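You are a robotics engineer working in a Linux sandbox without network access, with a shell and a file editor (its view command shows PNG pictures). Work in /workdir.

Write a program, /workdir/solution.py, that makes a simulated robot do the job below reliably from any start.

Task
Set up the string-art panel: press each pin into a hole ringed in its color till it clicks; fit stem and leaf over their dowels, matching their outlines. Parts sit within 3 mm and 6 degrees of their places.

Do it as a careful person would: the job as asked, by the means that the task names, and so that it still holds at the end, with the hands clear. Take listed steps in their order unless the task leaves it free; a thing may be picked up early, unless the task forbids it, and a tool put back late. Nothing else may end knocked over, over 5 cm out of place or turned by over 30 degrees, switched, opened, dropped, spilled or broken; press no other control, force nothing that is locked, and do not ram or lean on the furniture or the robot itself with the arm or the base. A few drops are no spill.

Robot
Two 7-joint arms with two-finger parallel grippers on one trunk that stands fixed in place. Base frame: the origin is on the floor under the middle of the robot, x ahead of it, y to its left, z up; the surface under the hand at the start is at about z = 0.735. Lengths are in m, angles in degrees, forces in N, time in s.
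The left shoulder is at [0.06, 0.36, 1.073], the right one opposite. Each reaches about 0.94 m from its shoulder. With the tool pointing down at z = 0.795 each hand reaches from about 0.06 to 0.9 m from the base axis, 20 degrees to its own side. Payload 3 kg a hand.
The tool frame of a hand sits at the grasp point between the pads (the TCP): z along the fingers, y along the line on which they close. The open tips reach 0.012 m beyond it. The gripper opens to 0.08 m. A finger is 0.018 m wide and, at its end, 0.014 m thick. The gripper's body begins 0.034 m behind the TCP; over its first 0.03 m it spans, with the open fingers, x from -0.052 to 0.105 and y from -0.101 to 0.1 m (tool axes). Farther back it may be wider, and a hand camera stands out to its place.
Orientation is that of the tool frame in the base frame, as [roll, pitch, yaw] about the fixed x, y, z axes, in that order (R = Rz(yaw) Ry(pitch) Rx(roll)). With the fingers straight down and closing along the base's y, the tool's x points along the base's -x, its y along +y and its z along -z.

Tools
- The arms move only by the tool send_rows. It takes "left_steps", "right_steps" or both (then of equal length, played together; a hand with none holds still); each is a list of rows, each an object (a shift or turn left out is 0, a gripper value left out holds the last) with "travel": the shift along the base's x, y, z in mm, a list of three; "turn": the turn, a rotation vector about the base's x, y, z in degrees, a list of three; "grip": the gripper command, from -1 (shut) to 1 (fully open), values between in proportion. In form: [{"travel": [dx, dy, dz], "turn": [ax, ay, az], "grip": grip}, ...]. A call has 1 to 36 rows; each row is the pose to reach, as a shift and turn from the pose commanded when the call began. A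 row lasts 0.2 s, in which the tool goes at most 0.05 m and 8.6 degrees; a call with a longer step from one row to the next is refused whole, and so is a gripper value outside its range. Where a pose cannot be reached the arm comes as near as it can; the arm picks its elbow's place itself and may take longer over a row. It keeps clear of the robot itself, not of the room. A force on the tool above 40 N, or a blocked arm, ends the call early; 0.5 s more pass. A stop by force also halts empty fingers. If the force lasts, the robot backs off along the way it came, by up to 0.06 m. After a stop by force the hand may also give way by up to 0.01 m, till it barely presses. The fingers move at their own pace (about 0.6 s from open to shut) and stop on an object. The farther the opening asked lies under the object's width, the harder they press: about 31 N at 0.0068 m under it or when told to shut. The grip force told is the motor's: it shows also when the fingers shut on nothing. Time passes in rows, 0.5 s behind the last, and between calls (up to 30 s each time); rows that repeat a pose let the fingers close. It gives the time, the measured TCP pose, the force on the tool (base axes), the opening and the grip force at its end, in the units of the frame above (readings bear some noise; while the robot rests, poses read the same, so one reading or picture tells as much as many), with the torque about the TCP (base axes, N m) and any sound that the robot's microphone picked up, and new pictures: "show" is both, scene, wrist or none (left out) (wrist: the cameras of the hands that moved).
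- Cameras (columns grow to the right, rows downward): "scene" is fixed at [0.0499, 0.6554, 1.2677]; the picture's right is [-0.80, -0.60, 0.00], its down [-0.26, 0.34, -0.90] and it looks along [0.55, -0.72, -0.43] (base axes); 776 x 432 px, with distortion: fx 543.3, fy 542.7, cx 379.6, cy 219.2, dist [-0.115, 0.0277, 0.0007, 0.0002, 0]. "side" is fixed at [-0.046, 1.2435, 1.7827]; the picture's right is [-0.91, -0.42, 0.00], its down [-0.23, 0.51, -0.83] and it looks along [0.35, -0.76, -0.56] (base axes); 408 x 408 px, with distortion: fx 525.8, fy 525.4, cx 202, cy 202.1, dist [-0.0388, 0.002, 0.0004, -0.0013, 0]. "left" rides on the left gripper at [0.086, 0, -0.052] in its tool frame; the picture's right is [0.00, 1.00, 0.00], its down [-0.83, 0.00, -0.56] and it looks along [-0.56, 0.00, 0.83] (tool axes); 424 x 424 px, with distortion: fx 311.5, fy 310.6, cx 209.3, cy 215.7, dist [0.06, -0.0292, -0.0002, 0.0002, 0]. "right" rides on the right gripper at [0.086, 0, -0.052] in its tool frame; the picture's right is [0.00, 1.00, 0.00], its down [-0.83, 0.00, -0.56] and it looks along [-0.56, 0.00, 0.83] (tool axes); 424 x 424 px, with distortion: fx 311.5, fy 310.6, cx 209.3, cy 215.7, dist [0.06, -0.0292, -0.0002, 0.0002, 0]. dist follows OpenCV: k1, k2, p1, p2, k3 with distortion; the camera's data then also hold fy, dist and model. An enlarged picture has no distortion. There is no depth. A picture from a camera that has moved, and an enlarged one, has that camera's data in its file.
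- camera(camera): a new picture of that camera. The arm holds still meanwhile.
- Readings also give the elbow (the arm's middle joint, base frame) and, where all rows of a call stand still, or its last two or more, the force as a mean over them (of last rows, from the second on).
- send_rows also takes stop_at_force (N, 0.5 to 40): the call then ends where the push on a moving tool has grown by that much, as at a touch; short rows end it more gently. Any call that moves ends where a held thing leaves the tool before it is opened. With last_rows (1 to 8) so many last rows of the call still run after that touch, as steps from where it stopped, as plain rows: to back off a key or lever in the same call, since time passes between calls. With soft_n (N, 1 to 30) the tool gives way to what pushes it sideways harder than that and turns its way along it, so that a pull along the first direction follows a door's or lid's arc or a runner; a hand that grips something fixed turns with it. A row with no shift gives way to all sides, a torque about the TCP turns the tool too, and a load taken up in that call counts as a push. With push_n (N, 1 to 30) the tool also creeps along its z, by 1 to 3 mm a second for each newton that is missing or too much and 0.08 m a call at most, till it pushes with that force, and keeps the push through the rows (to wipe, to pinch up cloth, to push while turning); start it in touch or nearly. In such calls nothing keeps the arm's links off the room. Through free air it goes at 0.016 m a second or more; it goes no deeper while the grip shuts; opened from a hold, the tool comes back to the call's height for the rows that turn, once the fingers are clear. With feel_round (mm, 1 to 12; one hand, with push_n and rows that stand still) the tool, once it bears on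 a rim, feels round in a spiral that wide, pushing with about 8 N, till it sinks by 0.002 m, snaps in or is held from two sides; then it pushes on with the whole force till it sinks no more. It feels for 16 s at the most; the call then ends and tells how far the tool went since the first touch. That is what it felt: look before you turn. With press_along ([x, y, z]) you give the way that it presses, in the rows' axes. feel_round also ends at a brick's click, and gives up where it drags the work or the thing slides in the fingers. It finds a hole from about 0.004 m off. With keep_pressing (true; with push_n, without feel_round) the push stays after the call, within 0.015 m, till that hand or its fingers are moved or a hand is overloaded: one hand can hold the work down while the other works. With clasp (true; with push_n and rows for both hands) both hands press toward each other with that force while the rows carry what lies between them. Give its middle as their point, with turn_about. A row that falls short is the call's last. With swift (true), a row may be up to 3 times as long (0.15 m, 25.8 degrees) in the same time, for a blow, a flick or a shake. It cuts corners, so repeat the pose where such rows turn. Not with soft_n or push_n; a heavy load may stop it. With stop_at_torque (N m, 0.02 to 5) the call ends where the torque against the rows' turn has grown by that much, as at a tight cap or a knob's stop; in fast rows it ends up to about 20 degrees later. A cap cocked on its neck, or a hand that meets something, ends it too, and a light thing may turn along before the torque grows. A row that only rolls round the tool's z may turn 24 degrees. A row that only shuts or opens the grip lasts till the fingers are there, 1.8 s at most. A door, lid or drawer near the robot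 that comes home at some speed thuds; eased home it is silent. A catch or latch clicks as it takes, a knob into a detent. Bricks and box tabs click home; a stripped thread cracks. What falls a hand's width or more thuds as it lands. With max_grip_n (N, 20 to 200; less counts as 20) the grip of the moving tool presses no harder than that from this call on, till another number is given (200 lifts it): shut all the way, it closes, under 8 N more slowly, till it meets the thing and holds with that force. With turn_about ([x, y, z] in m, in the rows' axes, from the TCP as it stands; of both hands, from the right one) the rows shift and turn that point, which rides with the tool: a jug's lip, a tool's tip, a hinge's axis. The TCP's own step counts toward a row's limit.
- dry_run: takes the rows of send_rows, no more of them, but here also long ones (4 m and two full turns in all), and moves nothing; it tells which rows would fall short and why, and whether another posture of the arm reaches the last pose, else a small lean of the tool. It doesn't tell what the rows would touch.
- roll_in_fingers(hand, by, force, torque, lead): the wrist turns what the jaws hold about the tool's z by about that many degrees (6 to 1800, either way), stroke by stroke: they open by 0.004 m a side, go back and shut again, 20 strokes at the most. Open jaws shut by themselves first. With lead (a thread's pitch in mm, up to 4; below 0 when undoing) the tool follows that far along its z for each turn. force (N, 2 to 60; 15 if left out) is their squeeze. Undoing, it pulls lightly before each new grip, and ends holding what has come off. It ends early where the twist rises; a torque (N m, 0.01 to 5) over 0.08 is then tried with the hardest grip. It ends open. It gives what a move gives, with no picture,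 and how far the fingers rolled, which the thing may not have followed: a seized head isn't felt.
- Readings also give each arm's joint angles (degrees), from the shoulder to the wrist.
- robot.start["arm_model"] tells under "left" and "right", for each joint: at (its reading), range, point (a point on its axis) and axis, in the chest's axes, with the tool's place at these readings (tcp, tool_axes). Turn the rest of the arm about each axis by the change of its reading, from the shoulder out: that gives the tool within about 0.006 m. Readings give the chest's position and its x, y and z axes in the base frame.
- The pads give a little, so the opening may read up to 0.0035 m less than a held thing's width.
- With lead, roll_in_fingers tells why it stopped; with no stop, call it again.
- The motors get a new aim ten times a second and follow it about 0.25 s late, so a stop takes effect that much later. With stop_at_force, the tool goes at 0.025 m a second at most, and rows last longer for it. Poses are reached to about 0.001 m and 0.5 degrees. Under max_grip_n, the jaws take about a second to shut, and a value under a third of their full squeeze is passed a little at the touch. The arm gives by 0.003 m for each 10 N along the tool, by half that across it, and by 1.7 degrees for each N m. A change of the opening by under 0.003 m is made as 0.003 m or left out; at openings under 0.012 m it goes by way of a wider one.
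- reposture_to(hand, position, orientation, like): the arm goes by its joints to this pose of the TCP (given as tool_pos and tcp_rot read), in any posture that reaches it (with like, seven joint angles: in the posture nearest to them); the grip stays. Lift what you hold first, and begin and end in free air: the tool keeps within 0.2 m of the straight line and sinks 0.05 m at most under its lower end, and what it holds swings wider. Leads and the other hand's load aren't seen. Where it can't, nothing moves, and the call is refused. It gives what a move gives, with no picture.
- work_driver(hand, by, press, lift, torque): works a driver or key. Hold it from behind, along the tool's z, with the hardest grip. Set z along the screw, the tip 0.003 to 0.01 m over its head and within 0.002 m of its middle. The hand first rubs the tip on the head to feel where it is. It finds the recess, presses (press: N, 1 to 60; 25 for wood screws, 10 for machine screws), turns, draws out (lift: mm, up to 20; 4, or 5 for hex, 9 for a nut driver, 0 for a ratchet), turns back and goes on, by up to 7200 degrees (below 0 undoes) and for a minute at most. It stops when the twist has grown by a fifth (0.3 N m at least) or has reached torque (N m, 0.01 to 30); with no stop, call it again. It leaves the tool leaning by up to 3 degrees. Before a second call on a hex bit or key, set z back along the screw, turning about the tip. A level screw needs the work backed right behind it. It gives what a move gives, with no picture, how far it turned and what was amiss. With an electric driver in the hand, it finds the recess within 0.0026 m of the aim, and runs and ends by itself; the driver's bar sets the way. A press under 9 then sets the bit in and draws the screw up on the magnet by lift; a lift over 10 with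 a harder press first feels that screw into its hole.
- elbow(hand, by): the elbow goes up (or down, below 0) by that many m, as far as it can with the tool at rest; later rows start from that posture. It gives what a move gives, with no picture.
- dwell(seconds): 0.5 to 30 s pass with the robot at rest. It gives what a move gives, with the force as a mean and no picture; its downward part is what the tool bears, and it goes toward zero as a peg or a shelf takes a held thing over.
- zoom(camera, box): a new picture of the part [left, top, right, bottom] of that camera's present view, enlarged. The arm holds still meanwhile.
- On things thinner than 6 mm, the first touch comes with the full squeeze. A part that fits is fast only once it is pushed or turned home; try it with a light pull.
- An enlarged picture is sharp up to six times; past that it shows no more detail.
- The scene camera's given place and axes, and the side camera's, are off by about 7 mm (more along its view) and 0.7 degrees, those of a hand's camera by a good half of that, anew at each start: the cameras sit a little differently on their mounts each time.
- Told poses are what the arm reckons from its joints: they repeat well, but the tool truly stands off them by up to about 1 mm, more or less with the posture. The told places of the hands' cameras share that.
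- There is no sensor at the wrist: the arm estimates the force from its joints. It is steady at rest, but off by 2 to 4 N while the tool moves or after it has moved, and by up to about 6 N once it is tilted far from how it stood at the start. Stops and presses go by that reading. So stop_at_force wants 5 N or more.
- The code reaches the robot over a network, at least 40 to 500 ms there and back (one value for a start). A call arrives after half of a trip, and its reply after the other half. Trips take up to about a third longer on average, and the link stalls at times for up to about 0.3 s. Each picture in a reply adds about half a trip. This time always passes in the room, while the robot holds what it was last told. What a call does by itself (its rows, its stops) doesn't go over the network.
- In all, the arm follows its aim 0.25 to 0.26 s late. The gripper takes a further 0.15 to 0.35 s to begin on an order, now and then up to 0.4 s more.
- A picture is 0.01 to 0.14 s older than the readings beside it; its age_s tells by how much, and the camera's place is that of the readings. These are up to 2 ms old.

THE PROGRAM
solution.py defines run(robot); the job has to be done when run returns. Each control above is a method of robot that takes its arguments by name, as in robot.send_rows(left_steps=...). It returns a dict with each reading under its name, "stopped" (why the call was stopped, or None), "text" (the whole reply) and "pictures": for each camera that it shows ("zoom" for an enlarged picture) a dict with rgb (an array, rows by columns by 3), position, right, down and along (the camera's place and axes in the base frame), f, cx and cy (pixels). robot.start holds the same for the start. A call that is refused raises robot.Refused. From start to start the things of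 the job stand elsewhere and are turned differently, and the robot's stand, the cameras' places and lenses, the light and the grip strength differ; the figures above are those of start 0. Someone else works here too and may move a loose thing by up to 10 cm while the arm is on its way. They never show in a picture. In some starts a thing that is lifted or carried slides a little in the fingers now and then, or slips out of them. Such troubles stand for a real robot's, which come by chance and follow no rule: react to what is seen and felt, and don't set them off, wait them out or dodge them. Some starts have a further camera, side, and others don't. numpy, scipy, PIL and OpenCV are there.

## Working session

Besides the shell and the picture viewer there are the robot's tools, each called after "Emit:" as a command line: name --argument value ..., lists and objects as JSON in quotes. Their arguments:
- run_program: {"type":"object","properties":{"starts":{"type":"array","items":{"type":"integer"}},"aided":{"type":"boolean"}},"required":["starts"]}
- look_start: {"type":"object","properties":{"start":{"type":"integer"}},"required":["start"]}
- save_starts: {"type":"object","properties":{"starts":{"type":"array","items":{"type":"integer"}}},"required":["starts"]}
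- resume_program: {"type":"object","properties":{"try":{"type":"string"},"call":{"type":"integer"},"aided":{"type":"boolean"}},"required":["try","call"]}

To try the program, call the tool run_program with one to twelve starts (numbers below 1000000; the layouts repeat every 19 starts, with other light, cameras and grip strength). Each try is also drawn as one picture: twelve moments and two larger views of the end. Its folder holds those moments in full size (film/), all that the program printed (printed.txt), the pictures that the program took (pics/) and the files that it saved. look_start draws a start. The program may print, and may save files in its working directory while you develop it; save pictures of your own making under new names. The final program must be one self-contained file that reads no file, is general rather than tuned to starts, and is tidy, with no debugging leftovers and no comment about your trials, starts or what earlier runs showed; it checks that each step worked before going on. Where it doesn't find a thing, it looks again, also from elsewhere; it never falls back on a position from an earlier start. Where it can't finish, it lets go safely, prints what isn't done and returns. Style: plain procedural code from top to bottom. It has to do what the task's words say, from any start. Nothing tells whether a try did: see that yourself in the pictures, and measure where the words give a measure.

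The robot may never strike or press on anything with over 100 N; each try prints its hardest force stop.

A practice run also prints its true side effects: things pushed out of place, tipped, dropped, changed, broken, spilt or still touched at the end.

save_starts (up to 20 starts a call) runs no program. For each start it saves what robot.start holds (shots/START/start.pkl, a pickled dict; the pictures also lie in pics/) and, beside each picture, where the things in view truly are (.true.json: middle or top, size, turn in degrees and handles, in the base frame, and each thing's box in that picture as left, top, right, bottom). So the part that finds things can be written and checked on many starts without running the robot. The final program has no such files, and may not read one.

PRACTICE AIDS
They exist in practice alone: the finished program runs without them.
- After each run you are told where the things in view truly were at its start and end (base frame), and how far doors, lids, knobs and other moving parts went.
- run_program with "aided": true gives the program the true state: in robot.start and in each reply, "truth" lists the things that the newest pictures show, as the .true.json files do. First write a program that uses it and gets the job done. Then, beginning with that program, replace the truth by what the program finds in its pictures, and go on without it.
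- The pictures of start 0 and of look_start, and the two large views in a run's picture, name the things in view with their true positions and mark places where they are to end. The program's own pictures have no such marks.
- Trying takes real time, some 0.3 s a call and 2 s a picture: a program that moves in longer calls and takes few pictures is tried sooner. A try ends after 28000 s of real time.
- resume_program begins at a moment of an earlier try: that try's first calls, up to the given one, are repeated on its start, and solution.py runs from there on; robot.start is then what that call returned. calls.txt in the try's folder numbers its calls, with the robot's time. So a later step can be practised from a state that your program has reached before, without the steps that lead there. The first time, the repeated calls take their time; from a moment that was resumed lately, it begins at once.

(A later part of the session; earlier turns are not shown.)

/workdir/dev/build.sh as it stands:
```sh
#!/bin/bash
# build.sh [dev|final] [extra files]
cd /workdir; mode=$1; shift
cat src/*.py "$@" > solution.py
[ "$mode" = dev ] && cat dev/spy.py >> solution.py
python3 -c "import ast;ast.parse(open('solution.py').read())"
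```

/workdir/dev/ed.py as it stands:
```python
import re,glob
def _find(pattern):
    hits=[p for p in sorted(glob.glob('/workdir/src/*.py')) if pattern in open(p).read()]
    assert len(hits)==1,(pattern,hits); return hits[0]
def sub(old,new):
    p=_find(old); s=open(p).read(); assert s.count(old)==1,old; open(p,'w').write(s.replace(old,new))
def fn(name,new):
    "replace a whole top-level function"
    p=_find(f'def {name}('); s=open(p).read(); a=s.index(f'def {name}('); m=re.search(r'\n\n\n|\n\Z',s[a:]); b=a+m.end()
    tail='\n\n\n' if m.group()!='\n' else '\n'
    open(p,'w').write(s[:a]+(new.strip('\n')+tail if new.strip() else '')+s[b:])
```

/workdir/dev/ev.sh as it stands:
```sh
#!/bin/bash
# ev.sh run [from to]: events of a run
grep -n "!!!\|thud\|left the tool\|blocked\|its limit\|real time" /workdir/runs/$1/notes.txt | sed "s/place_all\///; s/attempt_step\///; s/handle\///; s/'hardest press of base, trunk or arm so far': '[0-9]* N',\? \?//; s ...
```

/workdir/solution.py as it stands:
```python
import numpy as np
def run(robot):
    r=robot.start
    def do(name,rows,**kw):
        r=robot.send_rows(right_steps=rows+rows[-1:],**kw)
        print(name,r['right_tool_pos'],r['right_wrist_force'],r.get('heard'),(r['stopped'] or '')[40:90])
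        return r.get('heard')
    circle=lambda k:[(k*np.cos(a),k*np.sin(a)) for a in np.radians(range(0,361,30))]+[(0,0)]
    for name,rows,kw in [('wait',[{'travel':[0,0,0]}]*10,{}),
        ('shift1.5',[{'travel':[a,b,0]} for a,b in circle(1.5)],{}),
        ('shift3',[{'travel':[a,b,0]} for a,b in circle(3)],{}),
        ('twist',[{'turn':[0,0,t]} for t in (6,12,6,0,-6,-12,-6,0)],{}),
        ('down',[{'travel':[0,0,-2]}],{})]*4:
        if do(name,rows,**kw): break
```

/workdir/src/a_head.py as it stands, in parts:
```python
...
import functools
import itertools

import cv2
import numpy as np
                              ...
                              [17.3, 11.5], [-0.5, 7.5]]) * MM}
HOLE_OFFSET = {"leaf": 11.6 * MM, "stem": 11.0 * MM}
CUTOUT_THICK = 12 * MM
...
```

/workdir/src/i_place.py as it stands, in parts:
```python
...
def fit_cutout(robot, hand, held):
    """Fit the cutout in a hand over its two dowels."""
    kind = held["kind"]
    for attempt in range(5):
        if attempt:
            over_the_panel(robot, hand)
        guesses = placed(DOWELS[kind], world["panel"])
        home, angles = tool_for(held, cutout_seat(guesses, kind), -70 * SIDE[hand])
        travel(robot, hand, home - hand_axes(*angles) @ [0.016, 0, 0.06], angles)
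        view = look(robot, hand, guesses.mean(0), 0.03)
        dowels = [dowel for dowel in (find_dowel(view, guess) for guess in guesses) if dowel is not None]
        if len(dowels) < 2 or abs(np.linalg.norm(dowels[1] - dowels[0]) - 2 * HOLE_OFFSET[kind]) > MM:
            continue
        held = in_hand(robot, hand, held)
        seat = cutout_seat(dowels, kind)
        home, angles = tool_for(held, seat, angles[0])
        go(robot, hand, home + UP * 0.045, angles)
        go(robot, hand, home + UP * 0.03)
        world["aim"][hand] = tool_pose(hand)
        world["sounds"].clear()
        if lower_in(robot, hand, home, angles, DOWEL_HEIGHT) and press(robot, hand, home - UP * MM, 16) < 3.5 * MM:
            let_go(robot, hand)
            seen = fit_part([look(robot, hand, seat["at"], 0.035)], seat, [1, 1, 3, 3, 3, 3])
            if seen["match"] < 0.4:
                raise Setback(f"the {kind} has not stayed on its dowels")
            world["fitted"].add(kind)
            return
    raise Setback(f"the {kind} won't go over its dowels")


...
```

```bash
cd /workdir; cat src/d_parts.py; cat dev/spy.py
```

```text
# ---------------------------------------------------------------- pins and cutouts in pictures

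def ramp(values, zero, one):
    return np.clip((values - zero) / (one - zero), 0, 1).astype(np.float32)


def with_layers(view):
    """The view with layers that tell how much each pixel looks like each material, judged against the table."""
    rgb = cv2.GaussianBlur(view["rgb"], (0, 0), 0.8) + 8
    visible = unhidden(view) > 0
    level = rgb.max(2)
    ground = ground_points(view, world["table"] + PANEL_THICK)
    around = visible & (ground[..., 0] > world["nearest"] - 0.05) & ~over_panel(ground, 5 * MM)
    around = around if around.mean() > 0.15 else visible
    low, high = np.percentile(level[around], [8, 35])
    relative = rgb / np.median(rgb[around & (level >= low) & (level <= high)], 0)
    grey = around & (relative.max(2) < 1.2 * relative.min(2)) & (relative.min(2) < 1.7) & (level < 180)
    blur = min(0.02 * view["f"] / abs(view["eye"][2] - world["table"]), 60)
    for _ in range(2):
        weight = ndimage.binary_erosion(grey, iterations=2).astype(np.float32)[..., None]
        mean = (rgb * weight).sum((0, 1)) / (weight.sum() + 1) + 1
        local = cv2.GaussianBlur(np.dstack([rgb * weight, weight])[::4, ::4], (0, 0), blur / 4)
        local = cv2.resize(local, rgb.shape[1::-1])
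        local = (local[..., :3] + 0.003 * mean) / (local[..., 3:] + 0.003)
        relative = rgb / local
        tint = relative.max(2) / relative.min(2)
        grey = around & (tint < 1.2) & (relative.min(2) < 1.25)
    red, green, blue = relative.transpose(2, 0, 1)
    levels = world["table_levels"][view["hand"]]
    levels.append(mean[1])
    lit = np.maximum(max(mean[1], np.median(levels)) / local[..., 1], 1)
    excess = relative.max(2) - np.minimum(relative.min(2), 1.2 * lit)
    excess /= np.clip(relative.min(2), 1, lit)
    layers = {"table": ramp(excess / np.maximum(0.3, 0.42 * ndimage.maximum_filter(excess, 13)), 1.3, 0.7),
              "plain": ramp(tint, 1.35, 1.2),
              "white": ramp(tint, 1.35, 1.2) * ramp(relative.min(2), 1.15, 1.45),
              "orange": ramp(red / green, 1.35, 1.6) * ramp(red / blue, 1.9, 2.5),
              "wood": ramp(red / blue, 1.1, 1.25) * (1 - ramp(red / green, 1.35, 1.6)) * ramp(red / green, 0.9, 1.0),
              "stem": ramp(red / green, 1.15, 1.3) * ramp(red / blue, 1.25, 1.5),
              "leaf": ramp(green / red, 1.08, 1.2) * ramp(green / blue, 1.2, 1.45),
              "level": view["rgb"].max(2)}
    return dict(view, **{name: layer * visible for name, layer in layers.items()})


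def pin_radius(z):
    return np.interp(z, PIN_PROFILE[:, 0], PIN_PROFILE[:, 1], left=-1, right=-1)


def paint_pin(x, y):
    """Head, the band round the head, shank and the strips beside the shank of a pin lying along x."""
    x, y = x / MM, np.abs(y) / MM
    off = np.hypot(np.maximum(np.abs(x) - 4, 0), np.maximum(y - 4.5, 0))
    return [off < 1.2, (off > 4) & (off < 7) & (x < 6), (x > 16) & (x < 25) & (y < 2.1),
            (x > 17) & (x < 27) & (y > 4.5) & (y < 7.5)]


def paint_cutout(kind):
    """Face, holes and the band round a cutout."""
    canvas = np.zeros((400, 400), np.uint8)
    cv2.fillPoly(canvas, [np.round(OUTLINES[kind] / MM * 4 + 200).astype(np.int32)], 1)
    depth = (ndimage.distance_transform_edt(canvas) - ndimage.distance_transform_edt(1 - canvas)) / 4

    def paint(x, y):
        inside = ndimage.map_coordinates(depth, [y / MM * 4 + 200, x / MM * 4 + 200], order=1, cval=-99)
        hole = np.hypot(np.abs(x) - HOLE_OFFSET[kind], y) / MM
        return [(inside > 0.5) & (hole > 4.5), hole < 2.5, (inside < -1.5) & (inside > -7)]
    return paint


@functools.cache
def part_stencils(kind):
    """For each region of a part, a matrix that averages a 71 mm patch over it, one column for each turn."""
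    paint = paint_cutout(kind) if kind in OUTLINES else paint_pin
    stack = np.array([stencil for _, stencil in turned_stencils(paint, 35 * MM, MM, SEARCH_TURNS)])
    stack = stack.reshape(stack.shape[:2] + (-1,)).transpose(1, 2, 0)
    return stack / stack.sum(1, keepdims=True)


def patches(layer, cells):
    windows = np.lib.stride_tricks.sliding_window_view(np.pad(layer, 35), (71, 71))
    return windows[cells].reshape(-1, 71 * 71)


def peaks(score):
    return [tuple(cell) for cell in np.argwhere((score > 0.25) & (score == ndimage.maximum_filter(score, 21)))]


def standing_pin(kind, hole):
    return {"kind": kind, "at": hole + UP * PIN_COLLAR, "axes": hand_axes(), "floor": hole[2]}


def spot_lying(view, kind, low, high):
    """Candidates for pins or cutouts of one kind that lie on the table within an area."""
    is_cutout = kind in OUTLINES
    grid = make_grid(low, high, world["table"] + (CUTOUT_THICK if is_cutout else 7.5 * MM), MM)
    own, level = (sampled(view[name], project(view, grid)) for name in (kind, "level"))
    filled = cv2.blur(own, (9, 9))
    likely = filled * (1 - cv2.blur(own, (71, 71) if is_cutout else (23, 23))) * (filled > 0.5) * ~over_panel(grid)
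    cells = np.nonzero(likely > max(0.2, np.sort(likely, None)[-3000:][0]))
    own = patches(own, cells)
    if is_cutout:
        face, holes, band = part_stencils(kind)
        level = patches(level, cells)
        score = (own @ face) ** 3 * (1 - own @ band) * ramp(level @ holes / (level @ face + 1), 0.95, 0.4)
    else:
        head, band, shank, strips = part_stencils("pin")
        pixels = project(view, grid - UP * 3.5 * MM)
        wood, table = (patches(sampled(view[name], pixels), cells) for name in ("wood", "table"))
        score = (own @ head) * (1 - own @ band) * (wood @ shank) * np.sqrt(table @ strips)
    best, best_angle = np.zeros_like(filled), np.zeros_like(filled)
    best[cells], best_angle[cells] = score.max(1), np.degrees(SEARCH_TURNS[score.argmax(1)])
    lie = turn("y", 0 if is_cutout else 90 + PIN_DROOP)
    return [{"kind": kind, "at": grid[cell], "axes": turn("z", best_angle[cell]) @ lie, "floor": world["table"],
             "score": best[cell]} for cell in peaks(best)]


def spot_standing(view, kind, low, high):
    """Candidates for pins of one colour that stand in the wooden holder."""
    grid = make_grid(low, high, world["table"] + HOLDER_THICK, MM)
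    own, wood = (sampled(view[name], project(view, grid + UP * PIN_COLLAR)) for name in (kind, "wood"))
    radius = np.hypot(*np.mgrid[-16:17, -16:17])
    disc, ring = (region / region.sum() for region in (radius < 6.5, (radius > 10) & (radius < 16)))
    score = cv2.filter2D(own, -1, disc) * cv2.filter2D(wood * (1 - own), -1, ring) ** 2 * ~over_panel(grid)
    return [dict(standing_pin(kind, grid[cell]), score=score[cell]) for cell in peaks(score)]


def resting_poses(kind, at):
    """The ways in which a part may lie at a point, each with points of it and the layer that shows them."""
    if kind in OUTLINES:
        poses = [turn("z", yaw) for yaw in np.degrees(SEARCH_TURNS)]
        marks = {kind: np.array([[0, 5, 0], [0, -5, 0], [18, 2, 0], [-18, 0, 0]]) * MM}
    else:
        poses = [turn("z", yaw) @ turn("y", 90 + PIN_DROOP) for yaw in np.degrees(SEARCH_TURNS)] + [np.eye(3)]
        marks = {"orange" if kind == "orange" else "plain": box_points([-3, -3, -3], [3, 3, 3], 9) * MM,
                 "wood": np.array([[0, 0, 19], [0, 0, 24]]) * MM}
    for axes in poses:
        yield ({"kind": kind, "at": at, "axes": axes, "floor": world["table"]},
               {layer: at + points @ axes.T for layer, points in marks.items()})


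def spot_stray(view, kind, centre):
    """The likeliest place, going by its edges, for a dropped part within a small tile, whatever it lies on."""
    at = np.append(centre[:2], world["table"] + PANEL_THICK)
    margin, size = 40, round(STRAY_TILE / MM) + 1
    grid = make_grid(at - STRAY_TILE / 2 - margin * MM, at + STRAY_TILE / 2 + margin * MM, at[2], MM)
    pixels, tile = project(view, grid), grid[margin:-margin, margin:-margin]
    rgb = sampled(cv2.GaussianBlur(view["rgb"], (0, 0), 0.5 * np.linalg.norm(pixels[70, 70] - pixels[70, 71])), pixels)
    edges = ((np.gradient(rgb, axis=0) + 1j * np.gradient(rgb, axis=1)) ** 2).sum(2)
    edges /= np.abs(edges) + 5 ** 2
    layers = {name: sampled(view[name], pixels) for name in (kind, "plain", "wood")}

    def flat(points):
        rays = points - view["eye"]
        return (view["eye"] + rays * (at[2] - view["eye"][2]) / rays[:, 2:] - at)[:, :2] / MM

    def under(layer, points):
        cells = np.clip(np.round(flat(points)).astype(int) + margin, 0, 2 * margin)
        return np.lib.stride_tricks.sliding_window_view(layer, (size, size))[cells[:, 0], cells[:, 1]]

    candidates = []
    for part, marks in resting_poses(kind, at):
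        points, normals = (array[::3] for array in contour(part, view["eye"]))
        outward = unit(flat(points + normals * MM) - flat(points)) @ [1, -1j]
        score = np.tensordot(outward ** 2, under(edges, points), 1).real / len(points)
        for name, spots in marks.items():
            score *= np.sqrt(under(layers[name], spots).mean(0))
        if is_upright(part):
            off_rings = np.linalg.norm(tile[..., None, :] - placed(HOLES, world["panel"]), axis=-1).min(-1) > 12 * MM
            score *= 0.7 * off_rings
        candidates.append(dict(part, at=tile.reshape(-1, 3)[score.argmax()], score=score.max()))
    return max(candidates, key=lambda part: part["score"])


def find_parts(view, kinds, low, high):
    """The pins and cutouts of some kinds that a view shows within an area."""
    parts = []
    for kind in kinds:
        parts += [fit_part([view], part, [3, 3, 0.3, 2, 2, 10]) for part in spot_lying(view, kind, low, high)]
        if kind in PIN_COLOURS:
            parts += [fit_part([view], part, [3, 3, 0.3, 1, 1, 1]) for part in spot_standing(view, kind, low, high)]
    return [dict(part, belief=part["match"] * np.sqrt(part["score"]), stray=False) for part in parts]


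def find_strays(views, kinds, low, high):
    """The dropped parts of some kinds that the views show within an area. Their heights are only guessed."""
    tiles = make_grid(low + STRAY_TILE / 2, high - STRAY_TILE / 2, world["table"] + PANEL_THICK, STRAY_TILE)
    numbered = [dict(view, number=np.full(view["table"].shape, k, np.float32)) for k, view in enumerate(views)]
    numbers, seen = overhead(numbered, tiles, "number")
    parts = []
    for (centre, number), kind in itertools.product(zip(tiles[seen], numbers[seen]), kinds):
        view = views[round(number)]
        part = spot_stray(view, kind, centre)
        if part["score"] > 0.25:
            part = fit_part([view], part, [3, 3, 5, 10, 10, 10])
            parts.append(dict(part, belief=part["match"] * np.sqrt(part["score"]), stray=True))
    return parts


def pin_contour(pin, eye, detailed):
    """Points on a pin's outline (if detailed, also on its rims) as seen from the eye, and the outward directions."""
    axis = pin["axes"][:, 2]
    side = unit(np.cross(axis, eye - pin["at"]))
    zs = np.arange(-4.25, 25, 0.5) * MM
    points = [np.outer(zs, axis) + np.outer(pin_radius(zs), sign * side) for sign in (1, -1)]
    tangents = [np.tile(axis, (2 * len(zs), 1))]
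    for z, radius in PIN_PROFILE:
        angles = np.arange(0, 2 * np.pi, 0.5 * MM / radius)
        spokes = np.outer(np.cos(angles), side) + np.outer(np.sin(angles), np.cross(axis, side))
        points.append(z * axis + radius * spokes)
        tangents.append(np.cross(axis, spokes))
    points, tangents = np.vstack(points), np.vstack(tangents)
    rays = unit(points + pin["at"] - eye)
    normals = unit(np.cross(tangents, rays))
    normals *= np.sign((normals * (points - np.outer(points @ axis, axis))).sum(1, keepdims=True))
    probes, depths = points + 0.12 * MM * normals, np.arange(-18, -0.7 if detailed else 18, 0.5) * MM
    along = (probes @ axis)[:, None] + np.outer(rays @ axis, depths)
    squares = (probes ** 2).sum(1)[:, None] + 2 * np.outer((probes * rays).sum(1), depths) + depths ** 2
    clear = (squares - along ** 2 > np.maximum(pin_radius(along), 0) ** 2).all(1)
    clear &= points[:, 2] + pin["at"][2] > pin["floor"] - MM if "floor" in pin else np.abs(points[:, 1]) < 6 * MM
    return points[clear] + pin["at"], normals[clear]


def cutout_contour(part, eye):
    """Points on a cutout's outline and on the rims of its holes, and the outward direction at each."""
    corners = OUTLINES[part["kind"]]
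    points, outward = [], []
    for a, b in zip(corners, np.roll(corners, -1, 0)):
        for distance in np.arange(1.5 * MM, np.linalg.norm(b - a) - MM, MM):
            point = np.append(a + unit(b - a) * distance, 0)
            outward.append(unit([b[1] - a[1], a[0] - b[0], 0]))
            wall_shows = outward[-1] @ (part["axes"].T @ (eye - part["at"]) - point) > 0
            points.append(point - UP * CUTOUT_THICK * wall_shows)
    for sign in (1, -1):
        for angle in np.radians(np.arange(0, 360, 6)):
            points.append(heading(angle) * CUTOUT_BORE + [sign * HOLE_OFFSET[part["kind"]], 0, 0])
            outward.append(-heading(angle))
    points, outward = np.array(points) @ part["axes"].T + part["at"], np.array(outward) @ part["axes"].T
    normals = unit(np.cross(np.cross(part["axes"][:, 2], outward), points - eye))
    return points, normals * np.sign((normals * outward).sum(1, keepdims=True))


def contour(part, eye, detailed=False):
    return cutout_contour(part, eye) if part["kind"] in OUTLINES else pin_contour(part, eye, detailed)


def nearest_edges(view, points, normals, reach):
    """For each outline point: how far out the picture's edge lies, its contrast and whether it is bright inside."""
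    offsets = np.linspace(-reach, reach, 41)
    pixels = project(view, points[:, None] + normals[:, None] * offsets[:, None])
    pixel_size = np.linalg.norm(points.mean(0) - view["eye"]) / view["f"]
    sigma = max(1.0, pixel_size * 20 / reach)
    strip = sampled(cv2.GaussianBlur(view["rgb"], (0, 0), 0.8), pixels)
    change = ndimage.gaussian_filter1d(strip, sigma, axis=1, order=1, mode="nearest") * sigma * 2.5
    slope = np.linalg.norm(change, axis=2)
    peak = (np.sqrt(slope) * np.exp(-0.5 * (offsets / reach) ** 2)).argmax(1)
    rows = np.arange(len(points))
    near = np.abs(np.arange(41) - peak[:, None]) <= 3 * sigma
    weight = np.maximum(slope - 0.7 * slope[rows, peak][:, None], 1e-9) * near
    inside = (pixels.min((1, 2)) > 1) & (pixels.max((1, 2)) < len(view["rgb"]) - 2)
    return (weight @ offsets / weight.sum(1), slope[rows, peak] * inside,
            -np.sign(change[rows, peak].sum(1)) * pixel_size)


def fit_part(views, guess, spread, reach=2 * MM):
    """Move a part's outline onto the edges in the views; spread (mm, degrees) says how sure the guess is."""
    stiffness = 1 / np.concatenate([np.array(spread[:3]) * MM, np.radians(spread[3:]), [0.3]])
    part = dict(guess)
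    for fraction in (1, 1, 0.7, 0.5, 0.35, 0.25, 0, 0):
        rows, gaps, contrasts, reaches = [], [], [], []
        for view in views:
            width = max(fraction * reach, 0.5 * MM, 4 * np.linalg.norm(part["at"] - view["eye"]) / view["f"])
            points, normals = contour(part, view["eye"], width < 0.8 * MM)
            gap, contrast, glow = nearest_edges(view, points, normals, width)
            rows.append(np.column_stack([normals, np.cross(points - part["at"], normals), glow]))
            gaps.append(gap)
            contrasts.append(contrast)
            reaches.append(np.full(len(gap), width))
        rows, gaps, contrasts, reaches = (np.concatenate(x) for x in (rows, gaps, contrasts, reaches))
        pull = np.concatenate([guess["at"] - part["at"],
                               Rotation.from_matrix(guess["axes"] @ part["axes"].T).as_rotvec(), [0.3]])
        step = np.zeros(7)
        for scale in (1.0, 0.5, 0.25, 0.15):
            weight = ramp(contrasts, 6, 25) / np.sqrt(1 + ((gaps - rows @ step) / (scale * reaches)) ** 4)
            weight = weight / (0.6 * reaches)
            step = np.linalg.lstsq(np.vstack([rows * weight[:, None], np.diag(stiffness)]),
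                                   np.concatenate([gaps * weight, pull * stiffness]), rcond=None)[0]
        part["at"] = part["at"] + step[:3]
        part["axes"] = Rotation.from_rotvec(step[3:6]).as_matrix() @ part["axes"]
    part["match"] = float(np.mean((np.abs(gaps - rows @ step) < 0.33 * reaches) & (contrasts > 10)))
    return part


# ---- development wrapper (never part of the final program)
import pickle, time, traceback
DEVLOG = []
def note(*a):
    with open('notes.txt','a') as f: _print(*a, file=f)
class Spy:
    def __init__(s, robot): s.robot=robot; s.start=robot.start; s.Refused=robot.Refused; s.n=0
    def __getattr__(s, name):
        def call(**kw):
            r=getattr(s.robot,name)(**kw); s.n+=1
            who='/'.join(f.name for f in traceback.extract_stack()[:-1] if f.name in globals() and f.name not in ('send','run','dev_run','move','go'))
            if name=='send_rows':
                for h in ('left','right'):
                    if h+'_steps' in kw:
                        extra={k:v for k,v in r.items() if not k.startswith(('left','right','chest')) and k not in ('text','clock','pictures','truth') and v is not None}
                        note(s.n,r['clock'],who,h[0].upper(),len(kw[h+'_steps']),r[h+'_tool_pos'],hand_angles(turn('xyz',r[h+'_tcp_rot']),0).round(1).tolist(),'F',r[h+'_wrist_force'],'w',r[h+'_width'],r[h+'_gripper_force'],'q',[round(q) for q in r[h+'_joint angles']],extra or '')
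            elif name=='zoom':
                DEVLOG.append(dict(n=s.n,who=who,hand=kw['camera'],pic=r['pictures']['zoom'],truth=r.get('truth'),bare=np.packbits(world['bare']) if 'pick' in who else None,world=pickle.dumps({k:(v if k!='reply' else {a:b for a,b in v.items() if a!='pictures'}) for k,v in world.items() if k not in ('bare','sounds')})))
                note(s.n,who,'zoom',kw['camera'],kw['box'])
            else: note(s.n,r['clock'],who,name,kw.get('hand'),r.get('stopped'),r.get(kw.get('hand','')+'_joint angles'))
            return r
        return call
_fit_part=fit_part
def fit_part(views,guess,spread,reach=2*MM):
    p=_fit_part(views,guess,spread,reach)
    if DEVLOG: DEVLOG[-1].setdefault('fits',[]).append((guess,spread,p))
    if not {'survey','take_stock','in_hand'}&{f.name for f in traceback.extract_stack()}: show_fit('fit',p,guess)
    return p
def show_fit(w,p,guess): note('  ',w,p['kind'],(p['at']*1000).round(1).tolist(),'ax',p['axes'][:,0 if p['kind'] in OUTLINES else 2].round(3).tolist(),'d',((p['at']-guess['at'])*1000).round(1).tolist(),'m %.2f'%p['match'],'s %.2f'%p.get('score',0))
_in_hand=in_hand
def in_hand(robot,hand,guess):
    p=_in_hand(robot,hand,guess); show_fit('held',p,guess); return p
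_print=print
def print(*a):
    note('!!!',*a); _print(*a)
dev_run=run
def run(robot):
    t=time.time()
    try: dev_run(Spy(robot))
    finally:
        pickle.dump(DEVLOG,open('log.pkl','wb')); note('real time',time.time()-t)
```

```bash
cd /workdir/dev; python3 - <<'E'
from ed import *
sub('''        if len(dowels) < 2 or abs(np.linalg.norm(dowels[1] - dowels[0]) - 2 * HOLE_OFFSET[kind]) > MM:''',
'''        if len(dowels) < 2 or abs(math.dist(*dowels) - math.dist(*guesses)) > MM:''')
sub('import itertools\n','import itertools\nimport math\n')
sub('"leaf": 11.6 * MM','"leaf": 11.45 * MM')
E
cd /workdir; dev/build.sh dev
```

```text
(no output)
```

Emit:
run_program --starts '[29,30,31,33]' --aided true

```text
start 29: the program ran to its end; ended at 2203 s after 1120 calls; force stops 0; side effects: none; picture: runs/017_start29/film.png
truly, at the start (base frame, m): string-art panel middle [0.668, -0.14, 0.749], turned -90.0 degrees; stem cutout middle [0.73, -0.313, 0.741], turned -31.0 degrees; leaf cutout middle [0.644, -0.319, 0.741], turned 129.0 degrees; string pin middle [0.513, -0.162, 0.741], turned 154.0 degrees; string pin middle [0.573, -0.298, 0.741], turned -85.0 degrees; string pin middle [0.5, -0.066, 0.741], turned -131.0 degrees; string pin middle [0.485, 0.077, 0.741], turned -173.0 degrees; string pin middle [0.817, 0.044, 0.741], turned -140.0 degrees; string pin middle [0.529, 0.021, 0.741], turned -142.0 degrees; string pin middle [0.531, -0.213, 0.741], turned -56.0 degrees; string pin middle [0.675, -0.014, 0.741], turned -124.0 degrees; string pin middle [0.81, -0.16, 0.741], turned -123.0 degrees; string pin middle [0.803, -0.248, 0.741], turned -67.0 degrees; floss pack middle [0.653, 0.152, 0.743], turned 7.0 degrees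; nail tin middle [0.558, 0.15, 0.743], turned -6.0 degrees; kit box inner wall middle [0.658, 0.231, 0.736], turned to -0.0 degrees (shut 90.0, open 0.0)
truly, at the end (base frame, m): string-art panel middle [0.728, -0.285, 0.76], turned -108.0 degrees; stem cutout middle [0.734, -0.323, 0.741], turned -35.0 degrees; leaf cutout middle [0.642, -0.317, 0.741], turned 131.0 degrees; string pin middle [0.678, -0.348, 0.775], turned 32.0 degrees; string pin middle [0.763, -0.12, 0.741], turned 87.0 degrees; string pin middle [0.745, -0.315, 0.772], turned -150.0 degrees; string pin middle [0.714, -0.344, 0.773], turned 30.0 degrees; string pin middle [0.752, -0.228, 0.763], turned -150.0 degrees; string pin middle [0.658, -0.237, 0.765], turned -159.0 degrees; string pin middle [0.644, -0.281, 0.769], turned 20.0 degrees; string pin middle [0.651, -0.324, 0.772], turned -152.0 degrees; string pin middle [0.69, -0.207, 0.762], turned -148.0 degrees; string pin middle [0.76, -0.27, 0.767], turned 6.0 degrees; kit box left side middle [0.555, 0.393, 0.736], turned to -0.0 degrees (shut 90.0, open 0.0); kit box left back ear middle [0.555, 0.496, 0.736], turned to 0.0 degrees (shut 90.0, open 0.0); kit box left front ear middle [0.555, 0.291, 0.736], turned to -0.0 degrees (shut 90.0, open 0.0)
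truly, parts that move: kit box inner wall turns from 90 (shut) to 0 (open) degrees: -0 at the start, -0 to -0 on the way, -0 at the end; kit box left side turns from 90 (shut) to 0 (open) degrees: -0 at the start, -0 to -0 on the way, -0 at the end; kit box left back ear turns from 90 (shut) to 0 (open) degrees: 0 at the start, 0 to 0 on the way, 0 at the end; kit box left front ear turns from 90 (shut) to 0 (open) degrees: -0 at the start, -0 to -0 on the way, -0 at the end; kit box wall top turns from 90 (shut) to 0 (open) degrees: -0 at the start, -0 to -0 on the way, -0 at the end
Setback: the white part has slipped out of the fingers
Setback: the orange part has slipped out of the fingers
Setback: the white part has slipped out of the fingers
Setback: no white part lies near [ 0.65 -0.1 ]
Setback: no white part lies near [ 0.72 -0.15]
Setback: no white part lies near [ 0.78 -0.36]
Setback: the white part doesn't show under the hand
Setback: the fingers met something beside the white part
Setback: the white part doesn't show under the hand
Setback: the fingers met something beside the white part
Setback: the white part doesn't show under the hand
Setback: the fingers met something beside the white part
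Setback: the panel is not to be seen
Setback: the fingers met something beside the white part
Setback: the fingers met something beside the white part
Setback: the fingers met something beside the white part
Setback: the fingers met something beside the white part
Setback: the fingers met something beside the white part
Setback: the fingers met something beside the white part
Setback: the fingers met something beside the white part
Setback: no white part lies near [ 0.79 -0.31]
Not done: 1 of the pins are not pressed home; the leaf is not fitted; the stem is not fitted

start 30: the program ran to its end; ended at 1083 s after 624 calls; force stops 0; side effects: none; picture: runs/017_start30/film.png
truly, at the start (base frame, m): string-art panel middle [0.689, -0.127, 0.749], turned -99.0 degrees; stem cutout middle [0.711, -0.322, 0.741], turned -58.0 degrees; leaf cutout middle [0.775, -0.319, 0.741], turned -85.0 degrees; string pin middle [0.655, 0.142, 0.742], turned -75.0 degrees; string pin middle [0.534, -0.048, 0.741], turned -176.0 degrees; string pin middle [0.488, 0.014, 0.741], turned 143.0 degrees; string pin middle [0.625, 0.033, 0.741], turned 178.0 degrees; string pin middle [0.799, 0.03, 0.741], turned -175.0 degrees; string pin middle [0.486, 0.111, 0.741], turned 120.0 degrees; string pin middle [0.496, -0.109, 0.741], turned 82.0 degrees; string pin middle [0.83, 0.143, 0.741], turned 124.0 degrees; string pin middle [0.585, 0.157, 0.741], turned 133.0 degrees; string pin middle [0.801, 0.101, 0.741], turned 9.0 degrees; nail tin middle [0.558, 0.2, 0.743], turned -6.0 degrees; kit box left front ear middle [0.555, 0.341, 0.736], turned to -0.0 degrees (shut 90.0, open 0.0); floss pack middle [0.653, 0.202, 0.743], turned 7.0 degrees
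truly, at the end (base frame, m): string-art panel middle [0.691, -0.125, 0.749], turned -100.0 degrees; stem cutout middle [0.757, -0.135, 0.759], turned -100.0 degrees; leaf cutout middle [0.752, -0.186, 0.759], turned 105.0 degrees; string pin middle [0.641, -0.054, 0.758], turned 14.0 degrees; string pin middle [0.685, -0.186, 0.758], turned -142.0 degrees; string pin middle [0.712, -0.152, 0.758], turned -141.0 degrees; string pin middle [0.676, -0.045, 0.758], turned 51.0 degrees; string pin middle [0.706, -0.065, 0.758], turned 62.0 degrees; string pin middle [0.72, -0.106, 0.758], turned 50.0 degrees; string pin middle [0.65, -0.195, 0.758], turned 61.0 degrees; string pin middle [0.615, -0.088, 0.757], turned -145.0 degrees; string pin middle [0.607, -0.134, 0.758], turned 60.0 degrees; string pin middle [0.62, -0.175, 0.758], turned 15.0 degrees; kit box left side middle [0.555, 0.443, 0.736], turned to -0.0 degrees (shut 90.0, open 0.0); kit box left front ear middle [0.555, 0.341, 0.736], turned to -0.0 degrees (shut 90.0, open 0.0); kit box middle [0.658, 0.443, 0.736], turned 0.0 degrees
truly, parts that move: kit box left front ear turns from 90 (shut) to 0 (open) degrees: -0 at the start, -0 to -0 on the way, -0 at the end; kit box left side turns from 90 (shut) to 0 (open) degrees: -0 at the start, -0 to -0 on the way, -0 at the end
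The panel is set up.

start 31: the program ran to its end; ended at 881 s after 524 calls; force stops 0; side effects: none; picture: runs/017_start31/film.png
truly, at the start (base frame, m): string-art panel middle [0.567, -0.178, 0.749], turned -1.0 degrees; stem cutout middle [0.375, -0.404, 0.741], turned -177.0 degrees; leaf cutout middle [0.535, -0.376, 0.741], turned -22.0 degrees; string pin middle [0.331, -0.066, 0.741], turned -110.0 degrees; string pin middle [0.448, -0.334, 0.741], turned 145.0 degrees; string pin middle [0.425, -0.265, 0.741], turned -136.0 degrees; string pin middle [0.36, -0.214, 0.741], turned -88.0 degrees; string pin middle [0.346, -0.133, 0.741], turned 80.0 degrees; string pin middle [0.417, -0.143, 0.741], turned -72.0 degrees; string pin middle [0.389, -0.279, 0.741], turned 147.0 degrees; string pin middle [0.677, -0.019, 0.741], turned -29.0 degrees; string pin middle [0.364, 0.006, 0.741], turned -162.0 degrees; string pin middle [0.413, -0.075, 0.741], turned -140.0 degrees; pumpkin plaque middle [0.604, 0.101, 0.743], turned -10.0 degrees; pin holder middle [0.498, -0.01, 0.745], turned -90.0 degrees; floss pack middle [0.503, 0.102, 0.743], turned 7.0 degrees
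truly, at the end (base frame, m): string-art panel middle [0.573, -0.177, 0.749], turned 1.0 degrees; stem cutout middle [0.571, -0.111, 0.759], turned 1.0 degrees; leaf cutout middle [0.622, -0.106, 0.759], turned 27.0 degrees; string pin middle [0.596, -0.151, 0.758], turned -139.0 degrees; string pin middle [0.552, -0.259, 0.758], turned 63.0 degrees; string pin middle [0.599, -0.258, 0.758], turned -139.0 degrees; string pin middle [0.549, -0.153, 0.758], turned -140.0 degrees; string pin middle [0.513, -0.24, 0.758], turned 64.0 degrees; string pin middle [0.636, -0.237, 0.758], turned 25.0 degrees; string pin middle [0.65, -0.203, 0.758], turned 64.0 degrees; string pin middle [0.635, -0.171, 0.758], turned -124.0 degrees; string pin middle [0.512, -0.174, 0.758], turned 63.0 degrees; string pin middle [0.498, -0.207, 0.757], turned -176.0 degrees; kit box back wall middle [0.508, 0.447, 0.736], turned to -0.0 degrees (shut 90.0, open 0.0); kit box middle [0.508, 0.343, 0.736], turned 0.0 degrees; kit box left side middle [0.405, 0.343, 0.736], turned to -0.0 degrees (shut 90.0, open 0.0)
truly, parts that move: kit box left side turns from 90 (shut) to 0 (open) degrees: -0 at the start, -0 to -0 on the way, -0 at the end; kit box right side turns from 90 (shut) to 0 (open) degrees: -0 at the start, -0 to -0 on the way, -0 at the end; kit box inner wall turns from 90 (shut) to 0 (open) degrees: -0 at the start, -0 to -0 on the way, -0 at the end; kit box wall top turns from 90 (shut) to 0 (open) degrees: -0 at the start, -0 to -0 on the way, -0 at the end; kit box front wall turns from 90 (shut) to 0 (open) degrees: -0 at the start, -0 to -0 on the way, -0 at the end; kit box right front ear turns from 90 (shut) to 0 (open) degrees: -0 at the start, -0 to -0 on the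 way, -0 at the end; kit box back wall turns from 90 (shut) to 0 (open) degrees: -0 at the start, -0 to -0 on the way, -0 at the end
The panel is set up.

start 33: the program ran to its end; ended at 1150 s after 619 calls; force stops 0; side effects: none; picture: runs/017_start33/film.png
truly, at the start (base frame, m): string-art panel middle [0.668, -0.09, 0.749], turned -90.0 degrees; stem cutout middle [0.758, -0.275, 0.741], turned 101.0 degrees; leaf cutout middle [0.799, -0.372, 0.741], turned -108.0 degrees; string pin middle [0.53, 0.018, 0.741], turned 63.0 degrees; string pin middle [0.617, 0.155, 0.741], turned -81.0 degrees; string pin middle [0.705, 0.15, 0.742], turned -18.0 degrees; string pin middle [0.54, 0.09, 0.741], turned 133.0 degrees; string pin middle [0.826, 0.024, 0.741], turned 17.0 degrees; string pin middle [0.811, -0.192, 0.741], turned 22.0 degrees; string pin middle [0.817, -0.026, 0.741], turned -15.0 degrees; string pin middle [0.551, -0.237, 0.741], turned 139.0 degrees; string pin middle [0.499, 0.08, 0.741], turned -105.0 degrees; string pin middle [0.506, -0.074, 0.741], turned -65.0 degrees; nail tin middle [0.558, 0.2, 0.743], turned -6.0 degrees; floss pack middle [0.653, 0.202, 0.743], turned 7.0 degrees; pin holder middle [0.648, 0.09, 0.745], turned -90.0 degrees
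truly, at the end (base frame, m): string-art panel middle [0.669, -0.091, 0.749], turned -89.0 degrees; stem cutout middle [0.736, -0.09, 0.759], turned -89.0 degrees; leaf cutout middle [0.74, -0.14, 0.759], turned -64.0 degrees; string pin middle [0.642, -0.167, 0.757], turned 66.0 degrees; string pin middle [0.694, -0.067, 0.758], turned 39.0 degrees; string pin middle [0.673, -0.029, 0.758], turned -119.0 degrees; string pin middle [0.64, -0.015, 0.758], turned 62.0 degrees; string pin middle [0.607, -0.03, 0.758], turned -124.0 degrees; string pin middle [0.587, -0.068, 0.758], turned 177.0 degrees; string pin middle [0.588, -0.115, 0.758], turned -96.0 degrees; string pin middle [0.674, -0.152, 0.758], turned -141.0 degrees; string pin middle [0.694, -0.114, 0.758], turned -141.0 degrees; string pin middle [0.609, -0.153, 0.757], turned 22.0 degrees; kit box left side middle [0.555, 0.443, 0.736], turned to -0.0 degrees (shut 90.0, open 0.0); kit box left front ear middle [0.555, 0.341, 0.736], turned to -0.0 degrees (shut 90.0, open 0.0); kit box middle [0.658, 0.443, 0.736], turned 0.0 degrees
truly, parts that move: kit box left side turns from 90 (shut) to 0 (open) degrees: -0 at the start, -0 to -0 on the way, -0 at the end; kit box left front ear turns from 90 (shut) to 0 (open) degrees: -0 at the start, -0 to -0 on the way, -0 at the end
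Setback: the fingers missed the white part
The panel is set up.
```

```bash
cd /workdir; dev/ev.sh 017_start29 | head -60
```

```text
68:65 118.4 insert_pin/travel R 8 [0.6684, -0.1918, 0.8378] [55.1, -1.5, 0.3] {'row 7 (right hand): the held thing left the tool
69:!!! the white part has slipped out of the fingers
141:128 216.6 regrasp/travel R 11 [0.54, -0.0759, 0.8198] [98.0, -1.5, -0.2] {'row 3 (right hand): the held thing left the tool
142:!!! the orange part has slipped out of the fingers
709:597 1045.2 insert_pin/travel R 7 [0.643, -0.1006, 0.8902] [74.6, -2.7, 0.3] {'row 3 (right hand): the held thing left the tool
710:!!! the white part has slipped out of the fingers
722:!!! no white part lies near [ 0.65 -0.1 ]
777:!!! no white part lies near [ 0.72 -0.15]
887:!!! no white part lies near [ 0.78 -0.36]
944:!!! the white part doesn't show under the hand
993:!!! the fingers met something beside the white part
1041:!!! the white part doesn't show under the hand
1093:!!! the fingers met something beside the white part
1143:!!! the white part doesn't show under the hand
1194:!!! the fingers met something beside the white part
1259:!!! the panel is not to be seen
1320:!!! the fingers met something beside the white part
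1372:!!! the fingers met something beside the white part
1423:!!! the fingers met something beside the white part
1474:!!! the fingers met something beside the white part
1544:!!! the fingers met something beside the white part
1591:!!! the fingers met something beside the white part
1639:!!! the fingers met something beside the white part
1780:!!! no white part lies near [ 0.79 -0.31]
1912:!!! Not done: 1 of the pins are not pressed home; the leaf is not fitted; the stem is not fitted
1913:real time 2106.8374588489532
```

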